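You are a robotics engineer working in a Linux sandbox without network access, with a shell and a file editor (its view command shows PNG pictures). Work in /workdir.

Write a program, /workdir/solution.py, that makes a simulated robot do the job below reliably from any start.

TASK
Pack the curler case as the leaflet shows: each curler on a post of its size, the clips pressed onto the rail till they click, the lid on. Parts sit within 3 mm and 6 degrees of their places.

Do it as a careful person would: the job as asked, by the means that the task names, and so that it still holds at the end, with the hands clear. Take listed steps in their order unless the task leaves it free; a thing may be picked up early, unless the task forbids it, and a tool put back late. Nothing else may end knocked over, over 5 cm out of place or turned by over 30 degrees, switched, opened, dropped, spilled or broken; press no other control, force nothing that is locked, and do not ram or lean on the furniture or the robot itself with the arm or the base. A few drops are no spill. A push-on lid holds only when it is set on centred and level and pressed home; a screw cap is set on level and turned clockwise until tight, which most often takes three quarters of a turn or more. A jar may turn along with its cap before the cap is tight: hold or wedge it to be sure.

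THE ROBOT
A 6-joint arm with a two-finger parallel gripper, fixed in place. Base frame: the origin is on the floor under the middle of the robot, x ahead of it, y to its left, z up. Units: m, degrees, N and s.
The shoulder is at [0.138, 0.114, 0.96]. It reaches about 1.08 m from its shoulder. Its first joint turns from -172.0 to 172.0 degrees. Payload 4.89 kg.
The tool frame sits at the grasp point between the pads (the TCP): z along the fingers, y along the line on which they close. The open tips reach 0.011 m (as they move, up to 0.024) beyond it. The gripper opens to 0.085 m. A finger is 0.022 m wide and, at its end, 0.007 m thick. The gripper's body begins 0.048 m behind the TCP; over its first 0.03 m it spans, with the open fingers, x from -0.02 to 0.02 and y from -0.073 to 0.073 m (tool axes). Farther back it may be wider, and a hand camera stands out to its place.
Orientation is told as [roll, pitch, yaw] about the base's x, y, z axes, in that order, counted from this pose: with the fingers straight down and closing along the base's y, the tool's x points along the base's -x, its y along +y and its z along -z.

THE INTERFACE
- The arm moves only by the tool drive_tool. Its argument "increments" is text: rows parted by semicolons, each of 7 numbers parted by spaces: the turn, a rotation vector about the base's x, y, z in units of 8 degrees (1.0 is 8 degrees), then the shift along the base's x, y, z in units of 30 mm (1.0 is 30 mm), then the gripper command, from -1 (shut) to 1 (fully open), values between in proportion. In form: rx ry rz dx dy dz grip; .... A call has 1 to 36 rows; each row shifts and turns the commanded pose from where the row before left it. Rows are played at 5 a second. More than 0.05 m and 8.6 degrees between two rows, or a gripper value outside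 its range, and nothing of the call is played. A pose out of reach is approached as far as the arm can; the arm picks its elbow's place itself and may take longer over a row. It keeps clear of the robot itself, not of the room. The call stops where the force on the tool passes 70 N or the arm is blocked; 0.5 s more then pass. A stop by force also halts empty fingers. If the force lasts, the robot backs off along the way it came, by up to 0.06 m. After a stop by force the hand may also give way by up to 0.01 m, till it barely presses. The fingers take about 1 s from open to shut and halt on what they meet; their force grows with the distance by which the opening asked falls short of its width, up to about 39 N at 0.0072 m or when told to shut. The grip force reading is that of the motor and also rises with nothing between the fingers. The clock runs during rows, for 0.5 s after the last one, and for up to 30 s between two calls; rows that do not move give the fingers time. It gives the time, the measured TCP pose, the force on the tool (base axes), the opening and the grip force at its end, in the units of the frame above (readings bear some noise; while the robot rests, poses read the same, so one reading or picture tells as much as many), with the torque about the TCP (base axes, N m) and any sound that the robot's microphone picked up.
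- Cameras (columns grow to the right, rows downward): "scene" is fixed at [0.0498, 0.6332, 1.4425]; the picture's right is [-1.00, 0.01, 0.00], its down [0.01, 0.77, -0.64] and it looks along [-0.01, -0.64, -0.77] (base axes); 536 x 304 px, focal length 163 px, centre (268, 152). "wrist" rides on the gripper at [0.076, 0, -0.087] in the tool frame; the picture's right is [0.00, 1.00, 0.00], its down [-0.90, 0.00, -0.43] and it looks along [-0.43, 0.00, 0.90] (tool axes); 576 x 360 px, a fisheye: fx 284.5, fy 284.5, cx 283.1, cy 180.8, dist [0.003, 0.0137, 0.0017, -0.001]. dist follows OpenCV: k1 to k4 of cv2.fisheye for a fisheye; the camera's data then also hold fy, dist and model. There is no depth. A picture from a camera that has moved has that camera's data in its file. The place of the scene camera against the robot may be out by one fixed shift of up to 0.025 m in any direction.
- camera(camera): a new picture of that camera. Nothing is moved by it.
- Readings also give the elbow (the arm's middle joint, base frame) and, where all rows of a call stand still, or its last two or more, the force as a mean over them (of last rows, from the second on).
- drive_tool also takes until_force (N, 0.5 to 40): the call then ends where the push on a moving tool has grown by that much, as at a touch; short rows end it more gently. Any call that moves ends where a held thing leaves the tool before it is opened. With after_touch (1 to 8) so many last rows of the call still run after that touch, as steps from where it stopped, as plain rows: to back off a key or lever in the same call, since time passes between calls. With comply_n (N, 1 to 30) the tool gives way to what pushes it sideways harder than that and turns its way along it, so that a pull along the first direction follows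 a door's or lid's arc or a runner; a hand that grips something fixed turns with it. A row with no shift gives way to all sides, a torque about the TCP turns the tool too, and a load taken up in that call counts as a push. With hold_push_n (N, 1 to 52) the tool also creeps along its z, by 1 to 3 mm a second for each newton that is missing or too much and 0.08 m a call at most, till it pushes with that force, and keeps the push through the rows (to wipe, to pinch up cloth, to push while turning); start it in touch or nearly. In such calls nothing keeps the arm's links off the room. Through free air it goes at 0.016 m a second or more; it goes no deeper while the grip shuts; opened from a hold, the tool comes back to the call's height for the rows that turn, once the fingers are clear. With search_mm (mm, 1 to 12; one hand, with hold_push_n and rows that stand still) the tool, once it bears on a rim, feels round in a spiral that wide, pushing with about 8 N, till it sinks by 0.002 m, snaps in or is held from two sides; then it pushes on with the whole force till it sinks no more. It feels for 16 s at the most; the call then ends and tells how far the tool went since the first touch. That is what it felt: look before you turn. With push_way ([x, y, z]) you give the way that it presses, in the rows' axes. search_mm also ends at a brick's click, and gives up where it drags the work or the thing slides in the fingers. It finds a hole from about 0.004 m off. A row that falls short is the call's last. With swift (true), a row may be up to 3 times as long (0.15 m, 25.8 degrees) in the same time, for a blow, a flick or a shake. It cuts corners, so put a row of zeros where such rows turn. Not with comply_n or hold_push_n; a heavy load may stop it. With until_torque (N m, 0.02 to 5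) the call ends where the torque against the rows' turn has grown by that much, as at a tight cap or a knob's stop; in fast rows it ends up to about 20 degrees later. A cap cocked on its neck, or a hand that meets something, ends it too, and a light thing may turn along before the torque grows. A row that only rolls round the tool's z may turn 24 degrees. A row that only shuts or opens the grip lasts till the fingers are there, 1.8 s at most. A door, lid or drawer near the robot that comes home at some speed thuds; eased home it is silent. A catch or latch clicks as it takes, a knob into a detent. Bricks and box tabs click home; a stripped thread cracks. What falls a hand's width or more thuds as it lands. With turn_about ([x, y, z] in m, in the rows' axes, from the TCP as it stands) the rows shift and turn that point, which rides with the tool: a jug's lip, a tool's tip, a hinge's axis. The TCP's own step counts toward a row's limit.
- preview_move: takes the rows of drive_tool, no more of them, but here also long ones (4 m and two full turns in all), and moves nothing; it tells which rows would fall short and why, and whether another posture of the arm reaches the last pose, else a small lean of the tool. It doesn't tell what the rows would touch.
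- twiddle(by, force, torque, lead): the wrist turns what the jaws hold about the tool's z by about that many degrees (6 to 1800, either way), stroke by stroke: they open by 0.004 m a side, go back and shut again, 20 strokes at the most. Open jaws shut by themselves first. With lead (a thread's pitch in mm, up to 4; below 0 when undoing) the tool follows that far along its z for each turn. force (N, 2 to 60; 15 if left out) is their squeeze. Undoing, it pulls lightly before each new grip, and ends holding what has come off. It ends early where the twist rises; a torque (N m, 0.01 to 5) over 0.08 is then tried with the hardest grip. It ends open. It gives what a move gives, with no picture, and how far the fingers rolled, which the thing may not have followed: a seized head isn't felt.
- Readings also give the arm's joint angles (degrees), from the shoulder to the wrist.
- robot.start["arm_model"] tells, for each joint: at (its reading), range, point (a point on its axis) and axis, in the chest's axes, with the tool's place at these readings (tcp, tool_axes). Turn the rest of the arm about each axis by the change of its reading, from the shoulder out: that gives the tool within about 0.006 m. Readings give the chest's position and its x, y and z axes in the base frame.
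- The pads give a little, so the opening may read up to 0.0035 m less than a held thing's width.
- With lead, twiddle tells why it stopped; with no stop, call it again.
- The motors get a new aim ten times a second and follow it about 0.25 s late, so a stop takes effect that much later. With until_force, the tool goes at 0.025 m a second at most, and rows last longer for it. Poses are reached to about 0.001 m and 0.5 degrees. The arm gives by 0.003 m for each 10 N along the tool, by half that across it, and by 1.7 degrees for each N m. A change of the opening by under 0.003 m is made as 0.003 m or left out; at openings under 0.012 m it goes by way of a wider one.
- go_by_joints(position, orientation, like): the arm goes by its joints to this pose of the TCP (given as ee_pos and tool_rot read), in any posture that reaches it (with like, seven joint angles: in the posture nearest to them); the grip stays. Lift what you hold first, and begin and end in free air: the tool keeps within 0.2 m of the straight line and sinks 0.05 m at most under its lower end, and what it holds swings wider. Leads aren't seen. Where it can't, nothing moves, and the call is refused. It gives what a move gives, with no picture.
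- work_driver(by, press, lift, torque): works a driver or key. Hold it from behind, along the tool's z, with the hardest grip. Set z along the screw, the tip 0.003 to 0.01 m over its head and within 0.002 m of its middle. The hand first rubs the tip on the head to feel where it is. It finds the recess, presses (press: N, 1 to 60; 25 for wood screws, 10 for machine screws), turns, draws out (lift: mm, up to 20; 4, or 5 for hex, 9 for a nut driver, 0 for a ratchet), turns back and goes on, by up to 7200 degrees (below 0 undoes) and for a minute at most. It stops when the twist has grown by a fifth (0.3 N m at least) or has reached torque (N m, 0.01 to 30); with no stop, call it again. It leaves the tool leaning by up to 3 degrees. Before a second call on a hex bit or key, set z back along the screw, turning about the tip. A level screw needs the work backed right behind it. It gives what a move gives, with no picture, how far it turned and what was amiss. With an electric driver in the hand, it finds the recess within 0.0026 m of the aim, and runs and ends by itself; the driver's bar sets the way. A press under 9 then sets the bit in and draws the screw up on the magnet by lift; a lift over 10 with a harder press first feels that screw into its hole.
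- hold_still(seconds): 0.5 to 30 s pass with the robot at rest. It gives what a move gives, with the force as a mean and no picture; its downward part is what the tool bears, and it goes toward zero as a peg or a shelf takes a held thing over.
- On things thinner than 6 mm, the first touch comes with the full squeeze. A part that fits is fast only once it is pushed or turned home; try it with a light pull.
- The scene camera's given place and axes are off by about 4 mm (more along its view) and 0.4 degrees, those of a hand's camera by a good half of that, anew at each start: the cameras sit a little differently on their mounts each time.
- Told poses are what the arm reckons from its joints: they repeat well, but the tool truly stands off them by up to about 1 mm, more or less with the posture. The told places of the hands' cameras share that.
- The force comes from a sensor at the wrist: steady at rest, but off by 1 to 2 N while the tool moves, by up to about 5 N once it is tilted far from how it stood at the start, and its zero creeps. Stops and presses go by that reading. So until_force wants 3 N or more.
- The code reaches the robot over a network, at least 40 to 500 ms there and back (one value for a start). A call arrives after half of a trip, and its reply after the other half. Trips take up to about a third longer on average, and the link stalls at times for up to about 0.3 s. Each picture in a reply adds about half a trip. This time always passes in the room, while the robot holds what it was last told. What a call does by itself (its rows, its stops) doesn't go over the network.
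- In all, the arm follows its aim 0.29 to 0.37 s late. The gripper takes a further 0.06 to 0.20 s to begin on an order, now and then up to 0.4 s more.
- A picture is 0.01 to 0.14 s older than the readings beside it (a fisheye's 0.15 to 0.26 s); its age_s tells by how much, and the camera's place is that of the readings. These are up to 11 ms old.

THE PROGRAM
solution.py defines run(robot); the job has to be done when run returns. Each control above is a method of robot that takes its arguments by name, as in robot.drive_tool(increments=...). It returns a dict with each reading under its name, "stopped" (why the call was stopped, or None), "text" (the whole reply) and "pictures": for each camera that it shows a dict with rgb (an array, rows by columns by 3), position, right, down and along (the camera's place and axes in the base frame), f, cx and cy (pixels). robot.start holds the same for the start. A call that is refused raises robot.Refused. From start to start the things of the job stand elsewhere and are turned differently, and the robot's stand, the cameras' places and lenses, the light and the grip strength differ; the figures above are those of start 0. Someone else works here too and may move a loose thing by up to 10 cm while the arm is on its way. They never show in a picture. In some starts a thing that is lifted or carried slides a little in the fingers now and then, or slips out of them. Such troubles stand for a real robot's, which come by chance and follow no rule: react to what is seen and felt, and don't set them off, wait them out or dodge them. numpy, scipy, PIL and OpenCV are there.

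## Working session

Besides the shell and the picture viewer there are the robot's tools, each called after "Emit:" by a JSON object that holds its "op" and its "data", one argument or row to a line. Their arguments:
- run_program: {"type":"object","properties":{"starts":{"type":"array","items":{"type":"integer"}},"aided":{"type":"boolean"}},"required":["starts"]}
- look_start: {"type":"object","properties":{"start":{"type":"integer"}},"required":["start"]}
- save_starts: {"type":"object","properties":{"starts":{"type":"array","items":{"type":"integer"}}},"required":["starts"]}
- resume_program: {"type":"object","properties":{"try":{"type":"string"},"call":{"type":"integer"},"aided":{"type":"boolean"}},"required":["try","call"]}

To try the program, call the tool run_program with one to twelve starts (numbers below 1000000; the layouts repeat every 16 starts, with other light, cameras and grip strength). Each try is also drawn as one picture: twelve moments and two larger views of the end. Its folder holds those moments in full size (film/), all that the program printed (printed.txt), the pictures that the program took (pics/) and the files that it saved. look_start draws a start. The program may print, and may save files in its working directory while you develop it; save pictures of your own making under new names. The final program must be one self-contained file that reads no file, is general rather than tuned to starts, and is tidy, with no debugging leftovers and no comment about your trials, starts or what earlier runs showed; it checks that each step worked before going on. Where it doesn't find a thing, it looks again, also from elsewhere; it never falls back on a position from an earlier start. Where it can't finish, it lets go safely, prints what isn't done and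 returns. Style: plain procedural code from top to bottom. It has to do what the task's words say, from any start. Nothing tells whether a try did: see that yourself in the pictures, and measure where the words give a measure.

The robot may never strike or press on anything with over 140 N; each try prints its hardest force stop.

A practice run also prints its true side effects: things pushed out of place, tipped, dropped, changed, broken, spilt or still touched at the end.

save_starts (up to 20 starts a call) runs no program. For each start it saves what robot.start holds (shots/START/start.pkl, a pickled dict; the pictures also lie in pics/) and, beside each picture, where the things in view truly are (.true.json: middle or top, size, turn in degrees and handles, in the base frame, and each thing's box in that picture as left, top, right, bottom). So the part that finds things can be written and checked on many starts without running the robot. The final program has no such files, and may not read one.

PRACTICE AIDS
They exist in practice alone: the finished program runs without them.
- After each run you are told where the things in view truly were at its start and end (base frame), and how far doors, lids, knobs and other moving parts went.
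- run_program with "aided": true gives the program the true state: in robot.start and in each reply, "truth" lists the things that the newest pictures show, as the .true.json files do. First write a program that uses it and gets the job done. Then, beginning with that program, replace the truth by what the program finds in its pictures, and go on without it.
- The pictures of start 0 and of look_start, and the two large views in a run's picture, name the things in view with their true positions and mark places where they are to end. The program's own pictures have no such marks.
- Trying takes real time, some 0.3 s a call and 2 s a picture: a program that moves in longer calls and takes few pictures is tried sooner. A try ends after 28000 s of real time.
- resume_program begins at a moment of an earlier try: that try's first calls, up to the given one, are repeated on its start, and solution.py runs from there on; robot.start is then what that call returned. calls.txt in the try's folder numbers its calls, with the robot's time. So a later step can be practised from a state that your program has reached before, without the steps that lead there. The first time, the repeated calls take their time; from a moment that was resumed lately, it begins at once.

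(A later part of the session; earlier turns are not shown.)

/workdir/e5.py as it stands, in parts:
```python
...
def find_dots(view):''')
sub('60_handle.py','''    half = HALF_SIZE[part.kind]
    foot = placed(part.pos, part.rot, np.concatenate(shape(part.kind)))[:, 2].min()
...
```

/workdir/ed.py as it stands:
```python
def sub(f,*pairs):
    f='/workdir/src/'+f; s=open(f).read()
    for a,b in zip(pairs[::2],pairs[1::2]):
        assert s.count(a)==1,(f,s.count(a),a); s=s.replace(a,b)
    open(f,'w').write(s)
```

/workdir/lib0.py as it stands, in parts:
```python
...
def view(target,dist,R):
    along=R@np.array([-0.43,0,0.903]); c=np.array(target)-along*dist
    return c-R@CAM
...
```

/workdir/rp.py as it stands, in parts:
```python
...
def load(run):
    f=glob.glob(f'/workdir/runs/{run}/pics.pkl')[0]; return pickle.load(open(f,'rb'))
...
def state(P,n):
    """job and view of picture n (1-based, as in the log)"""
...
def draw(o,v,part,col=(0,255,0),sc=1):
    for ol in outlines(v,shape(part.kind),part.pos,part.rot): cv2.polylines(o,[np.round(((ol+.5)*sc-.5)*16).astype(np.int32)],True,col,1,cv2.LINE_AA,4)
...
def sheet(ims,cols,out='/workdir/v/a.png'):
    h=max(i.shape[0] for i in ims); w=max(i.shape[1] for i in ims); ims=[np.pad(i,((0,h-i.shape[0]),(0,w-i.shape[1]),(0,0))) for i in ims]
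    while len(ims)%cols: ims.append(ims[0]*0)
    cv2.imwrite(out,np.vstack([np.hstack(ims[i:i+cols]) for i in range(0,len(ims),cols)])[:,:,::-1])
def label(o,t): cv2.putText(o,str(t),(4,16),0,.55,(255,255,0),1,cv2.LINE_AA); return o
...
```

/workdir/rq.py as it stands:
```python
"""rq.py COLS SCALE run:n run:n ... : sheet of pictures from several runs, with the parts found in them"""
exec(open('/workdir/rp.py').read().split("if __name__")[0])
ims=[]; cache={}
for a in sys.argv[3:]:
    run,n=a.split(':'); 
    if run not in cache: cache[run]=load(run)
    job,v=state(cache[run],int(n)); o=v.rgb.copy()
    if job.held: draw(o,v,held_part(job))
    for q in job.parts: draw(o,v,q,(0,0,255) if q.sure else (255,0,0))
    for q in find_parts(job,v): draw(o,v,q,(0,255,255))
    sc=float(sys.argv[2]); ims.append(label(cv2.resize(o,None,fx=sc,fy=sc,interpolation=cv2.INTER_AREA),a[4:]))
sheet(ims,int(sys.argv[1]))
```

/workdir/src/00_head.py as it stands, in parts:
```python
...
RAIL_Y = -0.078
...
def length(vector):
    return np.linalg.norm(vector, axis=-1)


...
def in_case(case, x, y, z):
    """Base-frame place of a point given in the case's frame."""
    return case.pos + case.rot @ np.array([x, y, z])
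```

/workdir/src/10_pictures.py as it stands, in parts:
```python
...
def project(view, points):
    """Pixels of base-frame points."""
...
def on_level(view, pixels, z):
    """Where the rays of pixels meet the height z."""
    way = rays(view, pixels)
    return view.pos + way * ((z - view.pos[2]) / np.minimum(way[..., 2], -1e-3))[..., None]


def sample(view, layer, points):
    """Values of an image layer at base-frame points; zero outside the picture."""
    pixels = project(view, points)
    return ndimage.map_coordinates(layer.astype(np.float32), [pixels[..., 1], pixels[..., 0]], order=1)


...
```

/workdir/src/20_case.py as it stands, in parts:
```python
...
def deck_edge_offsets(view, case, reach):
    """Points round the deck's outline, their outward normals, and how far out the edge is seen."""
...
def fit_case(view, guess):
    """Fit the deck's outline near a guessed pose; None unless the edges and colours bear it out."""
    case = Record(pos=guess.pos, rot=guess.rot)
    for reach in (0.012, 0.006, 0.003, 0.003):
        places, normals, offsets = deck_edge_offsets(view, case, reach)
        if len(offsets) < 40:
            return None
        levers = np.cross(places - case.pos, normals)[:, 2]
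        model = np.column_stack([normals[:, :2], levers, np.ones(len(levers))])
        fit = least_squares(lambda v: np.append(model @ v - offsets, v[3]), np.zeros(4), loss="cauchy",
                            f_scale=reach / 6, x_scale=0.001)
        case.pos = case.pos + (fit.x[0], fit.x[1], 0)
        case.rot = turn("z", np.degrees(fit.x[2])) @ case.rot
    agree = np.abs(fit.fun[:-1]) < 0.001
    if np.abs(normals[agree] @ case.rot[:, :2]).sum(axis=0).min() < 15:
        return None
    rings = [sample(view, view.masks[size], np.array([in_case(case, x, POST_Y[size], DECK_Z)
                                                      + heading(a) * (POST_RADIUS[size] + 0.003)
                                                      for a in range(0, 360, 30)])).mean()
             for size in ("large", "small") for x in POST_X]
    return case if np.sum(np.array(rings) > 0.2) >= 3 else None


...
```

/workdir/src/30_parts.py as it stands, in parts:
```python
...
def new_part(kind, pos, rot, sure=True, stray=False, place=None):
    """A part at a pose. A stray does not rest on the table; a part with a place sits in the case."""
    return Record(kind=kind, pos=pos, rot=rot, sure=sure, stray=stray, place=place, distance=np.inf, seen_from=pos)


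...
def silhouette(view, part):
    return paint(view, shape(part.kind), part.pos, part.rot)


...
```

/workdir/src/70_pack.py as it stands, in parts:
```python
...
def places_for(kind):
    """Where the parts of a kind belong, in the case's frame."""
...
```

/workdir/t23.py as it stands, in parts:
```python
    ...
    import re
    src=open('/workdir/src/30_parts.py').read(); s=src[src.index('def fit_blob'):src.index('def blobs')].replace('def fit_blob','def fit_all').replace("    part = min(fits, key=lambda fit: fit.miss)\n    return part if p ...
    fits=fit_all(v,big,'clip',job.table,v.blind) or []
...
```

Emit:
{"op": "run_program", "data": {
  "starts": [128,119,120,121,122,124,125,126,127]
}}

```text
start 128: the program ran to its end; ended at 990 s after 564 calls; force stops 0; side effects: none; picture: runs/023_start128/film.png
truly, at the start (base frame, m): curler case middle [0.553, 0.257, 0.781], turned -46.0 degrees; large curler middle [0.674, -0.111, 0.77], turned 102.0 degrees; large curler middle [0.625, 0.416, 0.77], turned 153.0 degrees; large curler middle [0.921, 0.17, 0.77], turned 102.0 degrees; large curler middle [0.737, 0.343, 0.77], turned -113.0 degrees; medium curler middle [0.534, 0.027, 0.77], turned 127.0 degrees; medium curler middle [0.805, 0.133, 0.77], turned 136.0 degrees; medium curler middle [0.729, 0.171, 0.77], turned -163.0 degrees; medium curler middle [0.82, 0.224, 0.77], turned 35.0 degrees; small curler middle [0.895, -0.046, 0.77], turned 146.0 degrees; small curler middle [0.679, 0.1, 0.77], turned 63.0 degrees; small curler middle [0.784, 0.025, 0.77], turned 81.0 degrees; small curler middle [0.602, 0.006, 0.77], turned 71.0 degrees; curler case lid middle [0.345, 0.522, 0.791], turned 147.0 degrees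; curler clip middle [0.31, 0.302, 0.748], turned -19.0 degrees; curler clip middle [0.207, 0.386, 0.748], turned -61.0 degrees
truly, at the end (base frame, m): curler case middle [0.553, 0.256, 0.781], turned -46.0 degrees; large curler middle [0.535, 0.371, 0.812], turned 145.0 degrees; large curler middle [0.668, 0.233, 0.812], turned 137.0 degrees; large curler middle [0.623, 0.279, 0.812], turned 71.0 degrees; large curler middle [0.579, 0.325, 0.812], turned -113.0 degrees; medium curler middle [0.496, 0.333, 0.812], turned 171.0 degrees; medium curler middle [0.585, 0.241, 0.812], turned 151.0 degrees; medium curler middle [0.629, 0.196, 0.812], turned -133.0 degrees; medium curler middle [0.54, 0.288, 0.812], turned 49.0 degrees; small curler middle [0.552, 0.209, 0.812], turned -170.0 degrees; small curler middle [0.596, 0.163, 0.812], turned 47.0 degrees; small curler middle [0.462, 0.302, 0.812], turned 110.0 degrees; small curler middle [0.507, 0.256, 0.812], turned 100.0 degrees; curler case lid middle [0.554, 0.255, 0.825], turned 134.0 degrees; curler clip middle [0.484, 0.216, 0.801], turned 134.0 degrees; curler clip middle [0.567, 0.13, 0.801], turned 134.0 degrees
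The case is packed and its lid is on.

start 119: the program ran to its end; ended at 939 s after 557 calls; force stops 0; side effects: none; picture: runs/023_start119/film.png
truly, at the start (base frame, m): curler case middle [0.644, 0.433, 0.781], turned -92.0 degrees; large curler middle [0.702, 0.008, 0.77], turned 86.0 degrees; large curler middle [0.756, 0.233, 0.77], turned -86.0 degrees; large curler middle [0.496, 0.029, 0.77], turned -100.0 degrees; large curler middle [0.506, 0.117, 0.77], turned -56.0 degrees; medium curler middle [0.589, -0.031, 0.77], turned -115.0 degrees; medium curler middle [0.646, 0.244, 0.77], turned 105.0 degrees; medium curler middle [0.468, 0.254, 0.77], turned -137.0 degrees; medium curler middle [0.669, 0.078, 0.77], turned 168.0 degrees; small curler middle [0.77, 0.013, 0.77], turned 137.0 degrees; small curler middle [0.44, 0.35, 0.77], turned -177.0 degrees; small curler middle [0.54, 0.22, 0.77], turned -4.0 degrees; small curler middle [0.801, 0.422, 0.77], turned -81.0 degrees; curler case lid middle [0.759, 0.807, 0.791], turned -107.0 degrees; curler clip middle [0.558, 0.869, 0.748], turned 122.0 degrees; curler clip middle [0.49, 0.829, 0.748], turned 41.0 degrees
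truly, at the end (base frame, m): curler case middle [0.644, 0.434, 0.781], turned -93.0 degrees; large curler middle [0.709, 0.399, 0.812], turned 147.0 degrees; large curler middle [0.707, 0.335, 0.812], turned -89.0 degrees; large curler middle [0.712, 0.463, 0.812], turned -87.0 degrees; large curler middle [0.715, 0.527, 0.812], turned -29.0 degrees; medium curler middle [0.661, 0.529, 0.812], turned -73.0 degrees; medium curler middle [0.652, 0.337, 0.812], turned 148.0 degrees; medium curler middle [0.659, 0.465, 0.812], turned -125.0 degrees; medium curler middle [0.655, 0.401, 0.812], turned -165.0 degrees; small curler middle [0.61, 0.403, 0.812], turned 180.0 degrees; small curler middle [0.612, 0.467, 0.812], turned -175.0 degrees; small curler middle [0.615, 0.531, 0.812], turned 24.0 degrees; small curler middle [0.607, 0.34, 0.812], turned -84.0 degrees; curler case lid middle [0.644, 0.434, 0.825], turned -93.0 degrees; curler clip middle [0.569, 0.497, 0.801], turned 87.0 degrees; curler clip middle [0.564, 0.377, 0.801], turned 88.0 degrees
The case is packed and its lid is on.

start 120: the program ran to its end; ended at 945 s after 566 calls; force stops 0; side effects: none; picture: runs/023_start120/film.png
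truly, at the start (base frame, m): curler case middle [0.58, 0.35, 0.781], turned -90.0 degrees; large curler middle [0.478, -0.046, 0.77], turned -141.0 degrees; large curler middle [0.751, 0.228, 0.77], turned 81.0 degrees; large curler middle [0.5, 0.165, 0.77], turned 96.0 degrees; large curler middle [0.653, 0.028, 0.77], turned 101.0 degrees; medium curler middle [0.587, 0.082, 0.77], turned -113.0 degrees; medium curler middle [0.855, 0.06, 0.77], turned 95.0 degrees; medium curler middle [0.46, 0.042, 0.77], turned 78.0 degrees; medium curler middle [0.383, 0.048, 0.77], turned 11.0 degrees; small curler middle [0.493, 0.099, 0.77], turned 72.0 degrees; small curler middle [0.416, 0.288, 0.77], turned 123.0 degrees; small curler middle [0.673, -0.096, 0.77], turned 81.0 degrees; small curler middle [0.576, 0.168, 0.77], turned 6.0 degrees; curler case lid middle [0.684, 0.773, 0.791], turned 59.0 degrees; curler clip middle [0.507, 0.539, 0.748], turned 179.0 degrees; curler clip middle [0.484, 0.629, 0.748], turned -77.0 degrees
truly, at the end (base frame, m): curler case middle [0.58, 0.351, 0.781], turned -90.0 degrees; large curler middle [0.647, 0.447, 0.812], turned -95.0 degrees; large curler middle [0.646, 0.318, 0.812], turned 66.0 degrees; large curler middle [0.646, 0.255, 0.812], turned 96.0 degrees; large curler middle [0.646, 0.383, 0.812], turned 161.0 degrees; medium curler middle [0.592, 0.446, 0.812], turned -83.0 degrees; medium curler middle [0.593, 0.255, 0.812], turned 110.0 degrees; medium curler middle [0.593, 0.383, 0.812], turned 79.0 degrees; medium curler middle [0.592, 0.319, 0.812], turned 87.0 degrees; small curler middle [0.546, 0.447, 0.812], turned 102.0 degrees; small curler middle [0.546, 0.383, 0.812], turned 123.0 degrees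; small curler middle [0.547, 0.255, 0.812], turned 111.0 degrees; small curler middle [0.546, 0.318, 0.812], turned 51.0 degrees; curler case lid middle [0.58, 0.351, 0.825], turned 90.0 degrees; curler clip middle [0.502, 0.291, 0.801], turned 90.0 degrees; curler clip middle [0.502, 0.251, 0.801], turned -90.0 degrees
The case is packed and its lid is on.

start 121: the program ran to its end; ended at 981 s after 579 calls; force stops 0; side effects: none; picture: runs/023_start121/film.png
truly, at the start (base frame, m): curler case middle [0.73, 0.05, 0.781], turned -90.0 degrees; large curler middle [0.7, -0.154, 0.77], turned 65.0 degrees; large curler middle [0.905, 0.06, 0.77], turned 86.0 degrees; large curler middle [0.965, -0.359, 0.77], turned -49.0 degrees; large curler middle [0.56, -0.258, 0.77], turned -136.0 degrees; medium curler middle [0.568, -0.062, 0.77], turned 131.0 degrees; medium curler middle [0.649, -0.367, 0.77], turned 171.0 degrees; medium curler middle [0.544, -0.126, 0.77], turned 125.0 degrees; medium curler middle [0.633, -0.151, 0.77], turned -30.0 degrees; small curler middle [0.791, -0.327, 0.77], turned 122.0 degrees; small curler middle [0.555, -0.002, 0.77], turned 54.0 degrees; small curler middle [0.676, -0.232, 0.77], turned -18.0 degrees; small curler middle [0.861, -0.265, 0.77], turned -126.0 degrees; curler case lid middle [0.809, 0.387, 0.791], turned -86.0 degrees; curler clip middle [0.661, 0.354, 0.748], turned 18.0 degrees; curler clip middle [0.655, 0.417, 0.748], turned -151.0 degrees
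truly, at the end (base frame, m): curler case middle [0.73, 0.05, 0.781], turned -90.0 degrees; large curler middle [0.796, 0.082, 0.812], turned 96.0 degrees; large curler middle [0.797, -0.046, 0.812], turned 71.0 degrees; large curler middle [0.797, 0.017, 0.812], turned -78.0 degrees; large curler middle [0.796, 0.145, 0.812], turned -90.0 degrees; medium curler middle [0.743, 0.018, 0.812], turned 146.0 degrees; medium curler middle [0.743, -0.046, 0.812], turned -130.0 degrees; medium curler middle [0.742, 0.082, 0.812], turned -174.0 degrees; medium curler middle [0.742, 0.145, 0.812], turned 0.0 degrees; small curler middle [0.697, 0.018, 0.812], turned 153.0 degrees; small curler middle [0.696, 0.081, 0.812], turned 70.0 degrees; small curler middle [0.696, 0.146, 0.812], turned 12.0 degrees; small curler middle [0.696, -0.046, 0.812], turned 177.0 degrees; curler case lid middle [0.731, 0.049, 0.825], turned -90.0 degrees; curler clip middle [0.652, 0.15, 0.801], turned 90.0 degrees; curler clip middle [0.652, 0.07, 0.801], turned 90.0 degrees
The case is packed and its lid is on.

start 122: the program ran to its end; ended at 1005 s after 594 calls; force stops 0; side effects: none; picture: runs/023_start122/film.png
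truly, at the start (base frame, m): curler case middle [0.678, 0.379, 0.781], turned -88.0 degrees; large curler middle [0.806, 0.184, 0.77], turned -58.0 degrees; large curler middle [0.524, 0.167, 0.77], turned -109.0 degrees; large curler middle [0.509, 0.317, 0.77], turned -124.0 degrees; large curler middle [0.57, 0.082, 0.77], turned -106.0 degrees; medium curler middle [0.796, -0.011, 0.77], turned 135.0 degrees; medium curler middle [0.788, 0.097, 0.77], turned 113.0 degrees; medium curler middle [0.882, 0.318, 0.77], turned 166.0 degrees; medium curler middle [0.609, -0.088, 0.77], turned -149.0 degrees; small curler middle [0.707, 0.204, 0.77], turned 77.0 degrees; small curler middle [0.706, 0.136, 0.77], turned 23.0 degrees; small curler middle [0.855, -0.04, 0.77], turned -104.0 degrees; small curler middle [0.632, 0.132, 0.77], turned 22.0 degrees; curler case lid middle [0.724, 0.782, 0.791], turned 93.0 degrees; curler clip middle [0.493, 0.559, 0.748], turned 51.0 degrees; curler clip middle [0.491, 0.855, 0.748], turned 153.0 degrees
truly, at the end (base frame, m): curler case middle [0.678, 0.379, 0.781], turned -88.0 degrees; large curler middle [0.743, 0.413, 0.812], turned -33.0 degrees; large curler middle [0.747, 0.285, 0.812], turned -107.0 degrees; large curler middle [0.741, 0.477, 0.812], turned -122.0 degrees; large curler middle [0.745, 0.349, 0.812], turned -89.0 degrees; medium curler middle [0.689, 0.411, 0.812], turned 169.0 degrees; medium curler middle [0.691, 0.347, 0.812], turned 129.0 degrees; medium curler middle [0.693, 0.283, 0.812], turned 167.0 degrees; medium curler middle [0.688, 0.475, 0.812], turned -102.0 degrees; small curler middle [0.645, 0.346, 0.812], turned 120.0 degrees; small curler middle [0.643, 0.41, 0.812],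 turned 54.0 degrees; small curler middle [0.647, 0.282, 0.812], turned -75.0 degrees; small curler middle [0.641, 0.474, 0.812], turned 53.0 degrees; curler case lid middle [0.677, 0.379, 0.825], turned 92.0 degrees; curler clip middle [0.601, 0.357, 0.801], turned 92.0 degrees; curler clip middle [0.598, 0.437, 0.801], turned 92.0 degrees
The case is packed and its lid is on.

start 124: the program ran to its end; ended at 1166 s after 547 calls; force stops 0; side effects: none; picture: runs/023_start124/film.png
truly, at the start (base frame, m): curler case middle [0.553, 0.505, 0.781], turned -89.0 degrees; large curler middle [0.636, 0.079, 0.77], turned 37.0 degrees; large curler middle [0.531, 0.291, 0.77], turned -25.0 degrees; large curler middle [0.707, 0.074, 0.77], turned -180.0 degrees; large curler middle [0.772, 0.506, 0.77], turned -176.0 degrees; medium curler middle [0.61, 0.227, 0.77], turned 34.0 degrees; medium curler middle [0.631, 0.305, 0.77], turned 177.0 degrees; medium curler middle [0.455, 0.25, 0.77], turned -88.0 degrees; medium curler middle [0.718, 0.373, 0.77], turned -102.0 degrees; small curler middle [0.408, 0.408, 0.77], turned -99.0 degrees; small curler middle [0.482, 0.191, 0.77], turned 2.0 degrees; small curler middle [0.706, 0.285, 0.77], turned 124.0 degrees; small curler middle [0.693, 0.188, 0.77], turned 165.0 degrees; curler case lid middle [0.657, 0.869, 0.791], turned -93.0 degrees; curler clip middle [0.491, 0.925, 0.748], turned -62.0 degrees; curler clip middle [0.407, 0.658, 0.748], turned 174.0 degrees
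truly, at the end (base frame, m): curler case middle [0.554, 0.505, 0.781], turned -89.0 degrees; large curler middle [0.618, 0.603, 0.812], turned 83.0 degrees; large curler middle [0.619, 0.539, 0.812], turned 20.0 degrees; large curler middle [0.621, 0.475, 0.812], turned -119.0 degrees; large curler middle [0.622, 0.411, 0.812], turned -144.0 degrees; medium curler middle [0.565, 0.538, 0.812], turned 81.0 degrees; medium curler middle [0.567, 0.473, 0.812], turned -167.0 degrees; medium curler middle [0.564, 0.601, 0.812], turned -57.0 degrees; medium curler middle [0.568, 0.41, 0.812], turned -100.0 degrees; small curler middle [0.522, 0.408, 0.812], turned -98.0 degrees; small curler middle [0.517, 0.601, 0.812], turned 34.0 degrees; small curler middle [0.52, 0.473, 0.812], turned 141.0 degrees; small curler middle [0.52, 0.537, 0.812], turned -164.0 degrees; curler case lid middle [0.553, 0.505, 0.825], turned -89.0 degrees; curler clip middle [0.476, 0.484, 0.801], turned -88.0 degrees; curler clip middle [0.475, 0.523, 0.801], turned 92.0 degrees
The case is packed and its lid is on.

start 125: the program ran to its end; ended at 1084 s after 630 calls; force stops 0; side effects: none; picture: runs/023_start125/film.png
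truly, at the start (base frame, m): curler case middle [0.644, 0.395, 0.781], turned -92.0 degrees; large curler middle [0.561, 0.199, 0.77], turned 96.0 degrees; large curler middle [0.812, 0.322, 0.77], turned 49.0 degrees; large curler middle [0.555, -0.05, 0.77], turned 149.0 degrees; large curler middle [0.802, 0.098, 0.77], turned -135.0 degrees; medium curler middle [0.481, 0.452, 0.77], turned 123.0 degrees; medium curler middle [0.838, 0.235, 0.77], turned -11.0 degrees; medium curler middle [0.712, 0.092, 0.77], turned 86.0 degrees; medium curler middle [0.482, 0.299, 0.77], turned -47.0 degrees; small curler middle [0.477, 0.123, 0.77], turned 114.0 degrees; small curler middle [0.712, 0.042, 0.77], turned -87.0 degrees; small curler middle [0.71, 0.175, 0.77], turned -44.0 degrees; small curler middle [0.599, 0.096, 0.77], turned 127.0 degrees; curler case lid middle [0.69, 0.729, 0.791], turned -103.0 degrees; curler clip middle [0.496, 0.543, 0.748], turned 23.0 degrees; curler clip middle [0.516, 0.658, 0.748], turned 108.0 degrees
truly, at the end (base frame, m): curler case middle [0.644, 0.394, 0.781], turned -92.0 degrees; large curler middle [0.711, 0.423, 0.812], turned 110.0 degrees; large curler middle [0.709, 0.359, 0.812], turned 47.0 degrees; large curler middle [0.714, 0.487, 0.812], turned -168.0 degrees; large curler middle [0.706, 0.296, 0.812], turned -152.0 degrees; medium curler middle [0.653, 0.298, 0.812], turned 106.0 degrees; medium curler middle [0.657, 0.426, 0.812], turned 2.0 degrees; medium curler middle [0.655, 0.362, 0.812], turned 59.0 degrees; medium curler middle [0.659, 0.49, 0.812], turned -34.0 degrees; small curler middle [0.613, 0.491, 0.812], turned 142.0 degrees; small curler middle [0.607, 0.3, 0.812], turned -59.0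 degrees; small curler middle [0.609, 0.363, 0.812], turned -31.0 degrees; small curler middle [0.611, 0.427, 0.812], turned 160.0 degrees; curler case lid middle [0.644, 0.395, 0.825], turned -92.0 degrees; curler clip middle [0.567, 0.417, 0.801], turned 88.0 degrees; curler clip middle [0.565, 0.377, 0.801], turned 88.0 degrees
The case is packed and its lid is on.

start 126: the program ran to its end; ended at 957 s after 539 calls; force stops 0; side effects: none; picture: runs/023_start126/film.png
truly, at the start (base frame, m): curler case middle [0.58, 0.35, 0.781], turned -90.0 degrees; large curler middle [0.578, -0.004, 0.77], turned -164.0 degrees; large curler middle [0.415, 0.083, 0.77], turned -50.0 degrees; large curler middle [0.602, 0.102, 0.77], turned 174.0 degrees; large curler middle [0.808, -0.084, 0.77], turned 67.0 degrees; medium curler middle [0.536, 0.143, 0.77], turned 175.0 degrees; medium curler middle [0.529, -0.093, 0.77], turned 56.0 degrees; medium curler middle [0.404, 0.303, 0.77], turned -24.0 degrees; medium curler middle [0.422, 0.225, 0.77], turned -45.0 degrees; small curler middle [0.76, 0.116, 0.77], turned 82.0 degrees; small curler middle [0.754, 0.07, 0.77], turned -84.0 degrees; small curler middle [0.758, 0.358, 0.77], turned 78.0 degrees; small curler middle [0.476, -0.032, 0.77], turned -59.0 degrees; curler case lid middle [0.647, 0.652, 0.791], turned -92.0 degrees; curler clip middle [0.422, 0.614, 0.748], turned -77.0 degrees; curler clip middle [0.441, 0.729, 0.748], turned 1.0 degrees
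truly, at the end (base frame, m): curler case middle [0.579, 0.352, 0.781], turned -91.0 degrees; large curler middle [0.647, 0.448, 0.812], turned -105.0 degrees; large curler middle [0.644, 0.32, 0.812], turned -22.0 degrees; large curler middle [0.645, 0.383, 0.812], turned 174.0 degrees; large curler middle [0.643, 0.256, 0.812], turned 131.0 degrees; medium curler middle [0.592, 0.384, 0.812], turned -154.0 degrees; medium curler middle [0.592, 0.448, 0.812], turned 117.0 degrees; medium curler middle [0.59, 0.256, 0.812], turned -13.0 degrees; medium curler middle [0.59, 0.32, 0.812], turned -45.0 degrees; small curler middle [0.545, 0.321, 0.812], turned 96.0 degrees; small curler middle [0.545, 0.385, 0.812], turned -10.0 degrees; small curler middle [0.544, 0.257, 0.812], turned 77.0 degrees; small curler middle [0.546, 0.449, 0.812], turned -1.0 degrees; curler case lid middle [0.579, 0.353, 0.825], turned -91.0 degrees; curler clip middle [0.499, 0.253, 0.801], turned 90.0 degrees; curler clip middle [0.5, 0.293, 0.801], turned 89.0 degrees
The case is packed and its lid is on.

start 127: the program ran to its end; ended at 991 s after 611 calls; force stops 0; side effects: none; picture: runs/023_start127/film.png
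truly, at the start (base frame, m): curler case middle [0.73, 0.13, 0.781], turned -72.0 degrees; large curler middle [0.637, -0.16, 0.77], turned -4.0 degrees; large curler middle [0.623, -0.071, 0.77], turned -178.0 degrees; large curler middle [0.573, -0.142, 0.77], turned -157.0 degrees; large curler middle [0.829, -0.152, 0.77], turned 77.0 degrees; medium curler middle [0.738, -0.222, 0.77], turned 79.0 degrees; medium curler middle [0.611, -0.366, 0.77], turned -29.0 degrees; medium curler middle [0.563, -0.215, 0.77], turned 174.0 degrees; medium curler middle [0.717, -0.075, 0.77], turned -1.0 degrees; small curler middle [0.773, -0.346, 0.77], turned -79.0 degrees; small curler middle [0.859, -0.088, 0.77], turned -14.0 degrees; small curler middle [0.679, -0.273, 0.77], turned 154.0 degrees; small curler middle [0.745, -0.279, 0.77], turned -144.0 degrees; curler case lid middle [0.797, 0.499, 0.791], turned 100.0 degrees; curler clip middle [0.603, 0.638, 0.748], turned 164.0 degrees; curler clip middle [0.536, 0.329, 0.748], turned 172.0 degrees
truly, at the end (base frame, m): curler case middle [0.73, 0.129, 0.781], turned -72.0 degrees; large curler middle [0.763, 0.24, 0.812], turned 30.0 degrees; large curler middle [0.784, 0.18, 0.812], turned -145.0 degrees; large curler middle [0.803, 0.119, 0.812], turned -120.0 degrees; large curler middle [0.824, 0.058, 0.812], turned 65.0 degrees; medium curler middle [0.752, 0.102, 0.812], turned 157.0 degrees; medium curler middle [0.772, 0.041, 0.812], turned 33.0 degrees; medium curler middle [0.711, 0.224, 0.812], turned -137.0 degrees; medium curler middle [0.732, 0.163, 0.812], turned 46.0 degrees; small curler middle [0.729, 0.027, 0.812], turned 12.0 degrees; small curler middle [0.708, 0.087, 0.812],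 turned 5.0 degrees; small curler middle [0.668, 0.209, 0.812], turned -158.0 degrees; small curler middle [0.687, 0.149, 0.812], turned -108.0 degrees; curler case lid middle [0.73, 0.129, 0.825], turned 108.0 degrees; curler clip middle [0.638, 0.162, 0.801], turned 108.0 degrees; curler clip middle [0.675, 0.048, 0.801], turned 108.0 degrees
The case is packed and its lid is on.
```

```bash
cd /workdir; cp -r src src_v2; python3 odd.py 023 14; for d in runs/023*; do echo -n "$(grep -c "heard: snap" $d/log.txt) "; done; echo; awk 'length>120' src/*.py | grep -v DBG; python3 -m pyflakes --version 2>/dev/null
```

```text
== 023_start119 The case is packed and its lid is on. [938.3 p79] END calls 478 cpu 37
   [220.9 p27] take medium pack lean 0 skew 0 w 0.034 cost 1.21 False [668.224 78.454 769.856] [0. 0. 1.]
   [220.9 p27] NOTE not taken
   [562.3 p56] down clip True [0.572 0.365 9.9 ] [0.3, -0.7, -0.2] 0.0155
== 023_start120 The case is packed and its lid is on. [944.5 p81] END calls 485 cpu 42
   [419.7 p47] NOTE not taken
== 023_start121 The case is packed and its lid is on. [980.9 p84] END calls 495 cpu 37
   [280.1 p32] NOTE not taken
   [386.4 p42] STOP stopped in row 6: the held thing left the tool; the commanded pose is now the measured one [0.8615, -0.2649, 0.9212] [0.2, 0.5, -0.4]
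   [386.4 p42] LOST small 0.0 [ 0.862 -0.265 0.921] False
   [710.1 p65] down at [ 0.17 0.93 10.798] [-1.0, 3.2, -0.3]
   [770.7 p70] grasped 0.0 31.9 [ 0.139 -0.122 -0.929]
   [772.2 p70] NOTE not taken
== 023_start122 The case is packed and its lid is on. [1005.0 p84] END calls 510 cpu 41
   [ 75.6 p14] grasped 0.0 28.4 [ 0.807 0.36 -0.374]
   [ 77.2 p14] NOTE not taken
== 023_start124 The case is packed and its lid is on. [1164.7 p79] END calls 468 cpu 40
   [173.1 p19] down large True [ 0.165 -0.04 36.601] [-0.3, -0.9, 0.3] 0.04
   [886.8 p64] take clip move lean 10 skew 0 w 0.026 cost 5.59 False [418.654 776.228 748.486] [ 0.968 -0.25 0. ]
   [886.8 p64] NOTE not taken
== 023_start125 The case is packed and its lid is on. [1083.5 p88] END calls 542 cpu 43
   [268.2 p30] STOP stopped in row 4: the held thing left the tool; the commanded pose is now the measured one [0.6908, 0.2175, 0.9209] [-0.3, -0.8, -0.2]
   [268.2 p30] HEARD ['heard: thud']
   [269.4 p30] ARRIVE False [ 33.678 -208.004 3.4 ] 36.0 [0.657 0.426 0.918] [7.5, 28.2, 0.0, 87.8, 116.1, 90.1, 75.7]
   [269.4 p30] LOST medium 0.0 [0.691 0.218 0.921] False
   [570.8 p56] down clip True [-0.15 -0.775 10.702] [-0.8, 0.3, 0.2] 0.0157
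   [603.7 p58] STOP stopped in row 6: the held thing left the tool; the commanded pose is now the measured one [0.4509, 0.3797, 0.7997] [0.3, -1.1, 0.6]
   [604.9 p58] ARRIVE False [ 0.629 -24.609 21.402] 58.6 [0.45 0.405 0.778] [34.7, 26.8, 0.0, 128.2, 176.5, 100.6, -84.0]
   [604.9 p58] LOST clip 0.0 [0.451 0.38 0.8 ] False
== 023_start126 The case is packed and its lid is on. [957.1 p76] END calls 463 cpu 38
   [244.7 p27] down medium True [0.101 0.048 6.9 ] [0.2, -0.2, 0.5] 0.0327
   [577.9 p53] down clip True [ 0.12 -0.272 9.6 ] [-0.2, -0.2, -0.8] 0.0156
== 023_start127 The case is packed and its lid is on. [990.9 p86] END calls 525 cpu 49
   [134.5 p19] down large True [ 0.955 -0.164 5.303] [0.0, -0.1, 0.4] 0.04
   [167.7 p22] down large True [ 0.244 -0.325 37.006] [-0.2, 0.1, -0.7] 0.0403
   [419.1 p46] down small True [ 0.097 0.39 40.699] [0.1, 0.7, 1.2] 0.0259
   [462.2 p49] down small True [ 0.303 0.014 36.6 ] [0.3, 0.0, -0.2] 0.0265
   [550.9 p55] grasped 0.0 22.5 [ 0.095 -0.057 0.001]
   [552.4 p55] NOTE not taken
   [575.8 p57] STOP stopped in row 13: the held thing left the tool; the commanded pose is now the measured one [0.5384, 0.0966, 0.7984] [0.0, 0.6, 0.6]
   [576.8 p57] ARRIVE False [ 0.625 -7.061 16.116] 35.5 [0.538 0.104 0.782] [10.7, 31.3, 0.0, 135.5, 191.9, 121.9, 3.6]
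   [576.8 p57] LOST clip 0.0 [0.538 0.097 0.798] False
== 023_start128 The case is packed and its lid is on. [989.9 p78] END calls 486 cpu 39
   [492.0 p49] down clip True [ 0.054 0.346 14.599] [0.1, 0.1, 0.5] 0.0157
   [746.2 p63] down clip True [ 0.051 0.031 10.002] [-0.4, -0.3, 0.5] 0.0157
6 6 6 6 6 6 6 6 6 
    curler.ends_known = rot[:, 2] @ (view.pos - end) > 0.35 * length(sight) and not sample(view, view.blind, end[None])[0]
    depth = 0.006 if part.stray else 0.012 if part.kind == "lid" or not standing else 0.004 - 0.005 * (purpose == "pack")
    parts = [part for part in job.parts if part.stray] or [part for part in job.parts if part.kind == kind and part.sure]
```

```bash
cd /workdir; sed -n 1,40p rp.py; cat > lint.py <<'E'
import ast,re,sys
src=open(sys.argv[1]).read(); t=ast.parse(src)
names=[n.id for n in ast.walk(t) if isinstance(n,ast.Name) and isinstance(n.ctx,ast.Load)]
attrs_load={n.attr for n in ast.walk(t) if isinstance(n,ast.Attribute) and isinstance(n.ctx,ast.Load)}
for n in t.body:
    if isinstance(n,ast.FunctionDef):
        if n.name not in names and n.name!='run': print('unused def',n.name)
        st={x.id for x in ast.walk(n) if isinstance(x,ast.Name) and isinstance(x.ctx,ast.Store)}|{a.arg for a in n.args.args}
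        ld={x.id for x in ast.walk(n) if isinstance(x,ast.Name) and isinstance(x.ctx,ast.Load)}
        if st-ld-{'_'}: print(n.name,'unused',st-ld-{'_'})
    elif isinstance(n,ast.Assign):
        for x in ast.walk(n):
            if isinstance(x,ast.Name) and isinstance(x.ctx,ast.Store) and x.id not in names: print('unused const',x.id)
    elif isinstance(n,(ast.Import,ast.ImportFrom)):
        for a in n.names:
            if (a.asname or a.name) not in names: print('unused import',a.name)
for n in ast.walk(t):
    if isinstance(n,ast.Call) and getattr(n.func,'id','')=='Record':
        for k in n.keywords:
            if k.arg not in attrs_load: print('unused field',k.arg)
    if isinstance(n,ast.Attribute) and isinstance(n.ctx,ast.Store) and n.attr not in attrs_load: print('unused attr',n.attr)
L=src.split('\n')
for i,l in enumerate(L):
    if len(l)>120: print('long',i+1)
    if l.startswith(('def ','@')) and not L[i-1].startswith('@') and not (L[i-1]=='' and (L[i-2]=='' and L[i-3]!='' or L[i-2].startswith('#'))): print('blank before',i+1,l)
    if l.startswith('# ---') and not (L[i-1]==L[i-2]=='' and L[i-3]!=''): print('blank before',i+1,l)
    if l!=l.rstrip(): print('trailing',i+1)
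E
cat src/*.py | grep -v '#DBG' > /tmp/f.py; python3 lint.py /tmp/f.py; wc -l /tmp/f.py
```

```text
import pickle,json,os,time,glob,sys
exec(open('/workdir/solution.py').read())
dbg=lambda *a: None
def load(run):
    f=glob.glob(f'/workdir/runs/{run}/pics.pkl')[0]; return pickle.load(open(f,'rb'))
ARM=measure_arm(pickle.load(open('/workdir/shots/3/start.pkl','rb')))
def rec(s): return Record(**{**vars(new_part(s['kind'],s['pos'],s['rot'])),**s})
def state(P,n):
    """job and view of picture n (1-based, as in the log)"""
    e=P[n-1]; p=dict(e['pic']); p['rgb']=cv2.imdecode(e['png'],1)
    job=Record(reply=dict(e['reply'],**{'joint angles':[0]*7}),arm=Record(**e['arm']) if 'arm' in e else ARM,mount=e['mount'] if np.any(e['mount']) else P[-1]['mount'],table=P[-1]['table'],case=e['case'] and Record(**e['case']),held=e['held'] and Record(**e['held']),
        seated=[rec(s) for s in e['seated']],parts=[rec(s) for s in e.get('parts',[])],failed=[],doubted=None,votes=e.get('votes',0),outline=e.get('outline'),leaflet=e.get('leaflet') and Record(**e['leaflet']),ground=e.get('ground',[]),clicked=False,opening=.085,robot=Record(camera=lambda camera:{'pictures':{'wrist':p}}))
    job.aim=tool_pose(job)
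    global dbg_picture
    dbg_picture=lambda *a: None
    v=look(job); v.rgb=p['rgb']; return job,v
def draw(o,v,part,col=(0,255,0),sc=1):
    for ol in outlines(v,shape(part.kind),part.pos,part.rot): cv2.polylines(o,[np.round(((ol+.5)*sc-.5)*16).astype(np.int32)],True,col,1,cv2.LINE_AA,4)
def held_part(job):
    pos,rot=tool_pose(job); return Record(kind=job.held.kind,pos=pos+rot@job.held.pos,rot=rot@job.held.rot)
def sheet(ims,cols,out='/workdir/v/a.png'):
    h=max(i.shape[0] for i in ims); w=max(i.shape[1] for i in ims); ims=[np.pad(i,((0,h-i.shape[0]),(0,w-i.shape[1]),(0,0))) for i in ims]
    while len(ims)%cols: ims.append(ims[0]*0)
    cv2.imwrite(out,np.vstack([np.hstack(ims[i:i+cols]) for i in range(0,len(ims),cols)])[:,:,::-1])
def label(o,t): cv2.putText(o,str(t),(4,16),0,.55,(255,255,0),1,cv2.LINE_AA); return o
if __name__=='__main__':
    P=load(sys.argv[1]); ims=[]
    for n in map(int,sys.argv[3:]):
        job,v=state(P,n); o=v.rgb.copy()
        if job.held: draw(o,v,held_part(job))
        for q in job.parts: draw(o,v,q,(0,0,255) if q.sure else (255,0,0))
        ims.append(label(o,n))
    sheet(ims,int(sys.argv[2]))
blank before 251 # ---------------------------------------------------------------- pictures
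blank before 494 # ---------------------------------------------------------------- the shapes of the parts
long 653
long 1130
long 1294
1544 /tmp/f.py
```

```bash
cd /workdir; cat > clips.py <<'E'
"""clips.py PREFIX: offsets of the six clips in the last picture of the open case"""
import sys
pre=sys.argv[1]; sys.argv=sys.argv[:1]
exec(open('/workdir/rp.py').read().split("if __name__")[0])
ims=[]
for d in sorted(glob.glob(f'/workdir/runs/{pre}*')):
    run=d.split('/')[-1]; P=load(run)
    ns=[i+1 for i,e in enumerate(P) if len(e['seated'])==18 and not e['held']]
    if not ns: print(run,'never full'); continue
    job,v=state(P,ns[0]); case=fit_case(v,job.case) or job.case; out=[]; o=cv2.resize(v.rgb,None,fx=2,fy=2,interpolation=cv2.INTER_CUBIC)
    labels,_=ndimage.label(cv2.morphologyEx(v.masks['clip'].astype(np.uint8),cv2.MORPH_CLOSE,np.ones((3,3))))
    for place in places_for('clip'):
        c=new_part('clip',in_case(case,*place),case.rot); draw(o,v,c,sc=2)
        s=silhouette(v,c); ls=np.bincount(labels[s]); ls[0]=0; blob=labels==ls.argmax()
        xs=lambda m: np.percentile(((on_level(v,np.argwhere(m)[:,::-1],job.table+0.065)-case.pos)@case.rot)[:,:2],[3,97],axis=0).mean(axis=0)
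        out.append((xs(blob)-xs(s))*1000)
    out=np.array(out); print(run,'along',out[:,0].round(1),'across',out[:,1].round(1))
    px=project(v,np.array([in_case(case,x,RAIL_Y,0.06) for x in(-.13,.13)]))*2; m=px.mean(axis=0); a=np.degrees(np.arctan2(*(px[1]-px[0])[::-1]))
    M=cv2.getRotationMatrix2D(tuple(m),a,1); M[:,2]+=np.array([320,60])-m; ims.append(label(cv2.warpAffine(o,M,(640,120)),run))
sheet(ims,2)
E
python3 clips.py 02[13]
```

```text
021_start112 along [ 17.  -22.5  -0.5   0.2   1.3   2.3] across [ 0.3  0.2  0.1  0.8 -0.  -0.3]
021_start113 along [-2.7 -1.5 -0.4 -0.   1.3  1.6] across [0.4 0.4 0.4 0.4 0.6 0.1]
021_start114 along [-2.5 -1.5 -0.3  0.7  1.6  2.6] across [-0.   0.4  0.1 -0.3 -0.2 -0.5]
021_start115 along [-2.7 -1.3 -0.8 -0.   1.   1.6] across [-0.6 -0.2 -0.5 -0.  -0.3 -0.7]
021_start116 along [-2.1 -1.5 -0.7  0.1  1.2  2.1] across [-0.3 -0.2 -0.4 -0.6 -0.6 -0.6]
021_start117 along [-1.  -1.3 -0.2 -0.   0.9  0.4] across [-1.  -1.1 -1.7 -0.8 -2.1 -0.9]
021_start118 along [-2.  -1.3 -0.7  0.4  1.5  1.8] across [ 0.1  0.   0.   0.   0.2 -0. ]
021_start123 along [-2.8 -2.2 -0.9 -0.4  1.1  2.6] across [-0.3 -0.4 -0.3 -0.3 -0.4 -0.8]
023_start119 along [-2.3 -1.  -0.2  0.8  1.6  2.2] across [-0.5 -0.2 -0.1 -0.4 -0.5 -0.8]
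023_start120 along [-2.4 -1.3 -0.8  0.8  1.8  2. ] across [-0.5 -0.2 -0.2  0.   0.1 -0.2]
023_start121 along [-1.8 -1.4  0.   0.4  1.5  2.6] across [-0.5 -0.4 -0.3 -0.5 -0.4 -0.7]
023_start122 along [-2.5 -1.7 -0.8  0.4  1.6  1.7] across [0.3 0.3 0.5 0.2 0.5 0. ]
023_start124 along [-2.6 -1.5 -0.8  0.4  1.1  1.5] across [-0.3 -0.3 -0.1 -0.4 -0.2 -0.5]
023_start125 along [-3.1 -2.1 -0.8  0.1  0.9  1.4] across [ 0.3  0.5  0.7  0.1  0.5 -0.1]
023_start126 along [-1.9 -1.1 -0.3  0.4  1.6  2.3] across [0.4 0.6 0.4 0.1 0.3 0.1]
023_start127 along [-2.6 -1.5 -0.4  0.4  1.7  2.3] across [-0.5 -0.2 -0.5 -0.3 -0.2 -0.8]
023_start128 along [-2.2 -1.2 -0.4  0.3  0.9  1.5] across [-0.2 -0.1 -0.1  0.   0.  -0.3]
```

View /workdir/v/a.png

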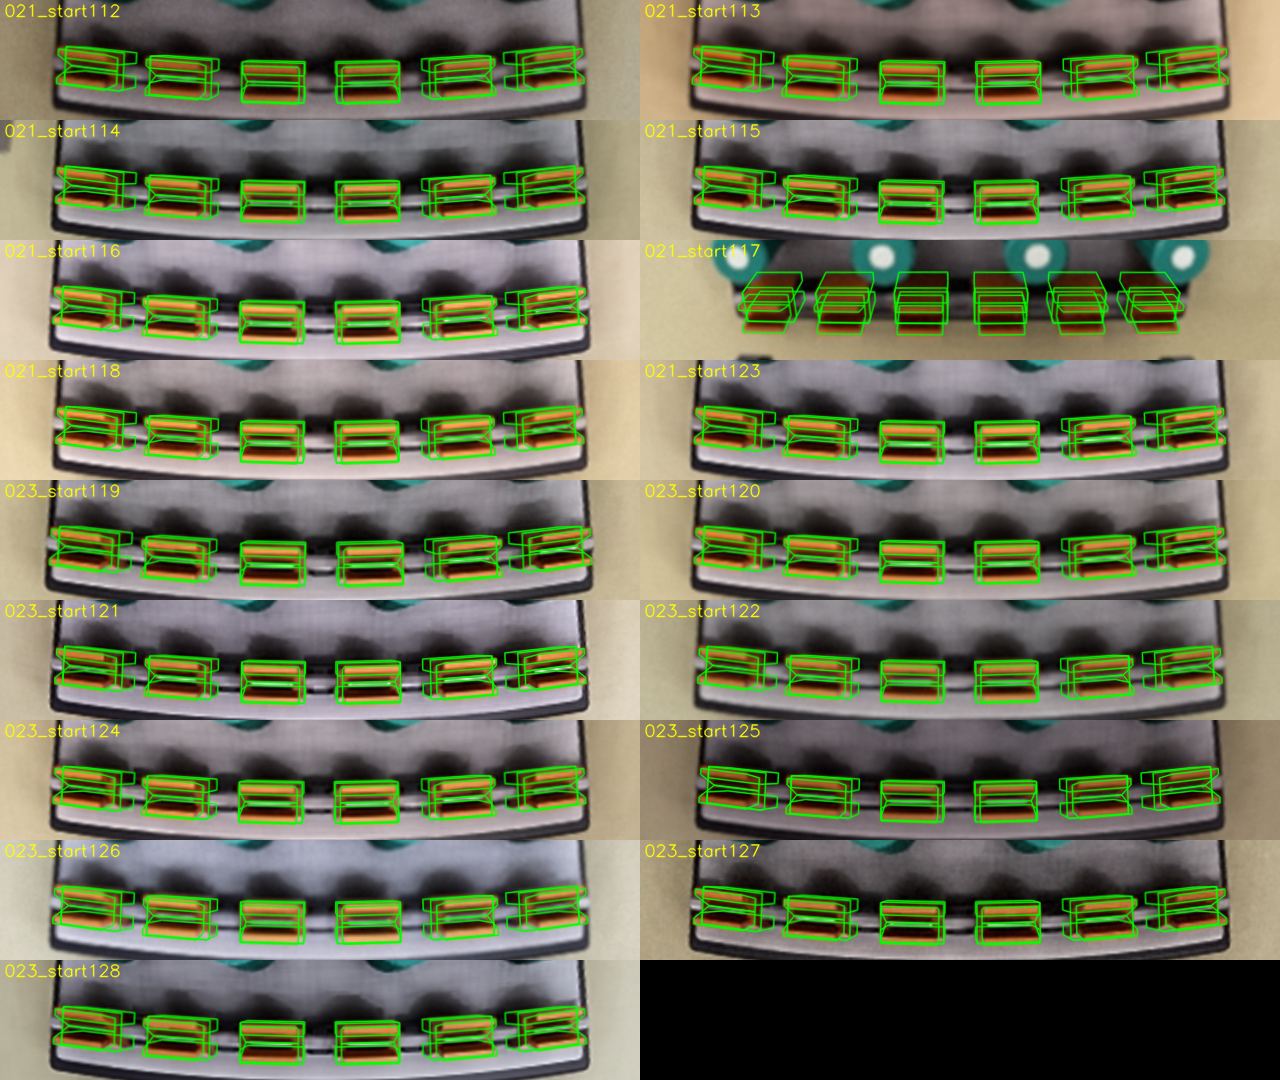

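```bash
cd /workdir; cat > t31.py <<'E'
import sys,re
pre=sys.argv[1]; sys.argv=sys.argv[:1]
exec(open('/workdir/rp.py').read().split("if __name__")[0])
for d in sorted(glob.glob(f'/workdir/runs/{pre}*')):
    run=d.split('/')[-1]; P=load(run); out=[]
    for l in open(d+'/log.txt'):
        m=re.match(r'\[ *[\d.]+ p(\d+)\] case ',l)
        if not m: continue
        n=int(m.group(1)); job,v=state(P,n)
        if not job.case: continue
        pl,no,of=deck_edge_offsets(v,job.case,0.003); ok=np.abs(of-np.median(of))<0.001 if len(of) else np.zeros(0,bool)
        out.append((len(of),int(np.abs(no[ok]@job.case.rot[:,:2]).sum(axis=0).min()),n))
    o=np.array(out); print(run,'edges min',o[:,0].min(),'med',np.median(o[:,0]),'axis min',o[:,1].min(),'med',np.median(o[:,1]),'at',o[o[:,1].argmin(),2], 'last',o[-6:,1])
E
python3 t31.py 02[13]; python3 rq.py 2 1 021_start117:68 021_start117:69
```

```text
021_start112 edges min 92 med 103.0 axis min 17 med 37.0 at 58 last [17 28 28 25 27 27]
021_start113 edges min 91 med 101.5 axis min 16 med 37.5 at 63 last [29 27 29 16 29 23]
021_start114 edges min 104 med 113.5 axis min 25 med 36.5 at 67 last [26 26 26 25 26 25]
021_start115 edges min 105 med 114.5 axis min 27 med 38.0 at 67 last [30 29 29 27 29 28]
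021_start116 edges min 98 med 108.5 axis min 27 med 37.5 at 56 last [29 27 27 29 27 29]
021_start117 edges min 85 med 146.0 axis min 12 med 26.0 at 58 last [12 18 18 17 17 18]
021_start118 edges min 102 med 114.0 axis min 26 med 40.5 at 85 last [28 28 28 27 26 27]
021_start123 edges min 104 med 112.5 axis min 26 med 39.0 at 74 last [30 30 29 27 30 26]
023_start119 edges min 104 med 113.0 axis min 27 med 38.0 at 57 last [29 27 29 27 27 27]
023_start120 edges min 93 med 113.0 axis min 26 med 39.5 at 58 last [29 26 27 26 28 27]
023_start121 edges min 95 med 111.0 axis min 27 med 39.0 at 60 last [32 27 30 29 28 28]
023_start122 edges min 95 med 109.0 axis min 25 med 35.0 at 70 last [28 27 28 25 26 28]
023_start124 edges min 105 med 116.5 axis min 28 med 39.0 at 59 last [31 31 28 31 29 30]
023_start125 edges min 103 med 114.0 axis min 29 med 40.0 at 79 last [33 32 30 31 29 32]
023_start126 edges min 91 med 107.5 axis min 20 med 36.0 at 58 last [25 25 20 20 25 24]
023_start127 edges min 100 med 109.0 axis min 25 med 37.0 at 77 last [30 30 31 28 25 27]
023_start128 edges min 101 med 112.5 axis min 27 med 38.5 at 64 last [30 29 30 27 29 29]
```

View /workdir/v/a.png

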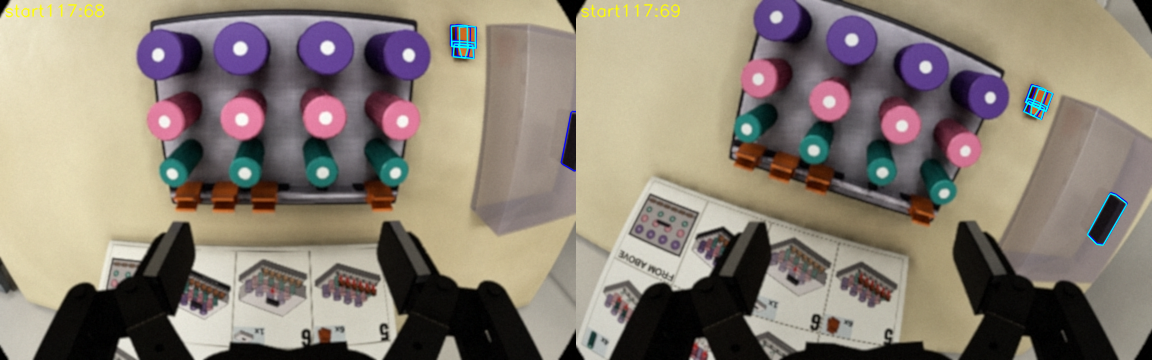

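```bash
cd /workdir; python3 - <<'E'
from ed import sub
sub('20_case.py','.sum(axis=0).min() < 15:','.sum(axis=0).min() < 9:')
sub('30_parts.py','''    curler.ends_known = rot[:, 2] @ (view.pos - end) > 0.35 * length(sight) and not sample(view, view.blind, end[None])[0]
''','''    facing = rot[:, 2] @ (view.pos - end) > 0.35 * length(sight)
    curler.ends_known = facing and not sample(view, view.blind, end[None])[0]
''')
sub('60_handle.py','''    depth = 0.006 if part.stray else 0.012 if part.kind == "lid" or not standing else 0.004 - 0.005 * (purpose == "pack")
''','''    depth = 0.012
    if part.stray:
        depth = 0.006
    elif standing and part.kind != "lid":
        depth = -0.001 if purpose == "pack" else 0.004
''','''    parts = [part for part in job.parts if part.stray] or [part for part in job.parts if part.kind == kind and part.sure]
''','''    strays = [part for part in job.parts if part.stray]
    parts = strays or [part for part in job.parts if part.kind == kind and part.sure]
''')
import glob
for f in sorted(glob.glob('src/*.py')):
    s=open(f).read().strip('\n')+'\n'
    open(f,'w').write(s if '00_' in f else '\n\n'+s)
E
cat src/*.py | grep -v '#DBG' > /tmp/f.py; python3 lint.py /tmp/f.py; ./build.sh
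```

```text
1615 solution.py
```

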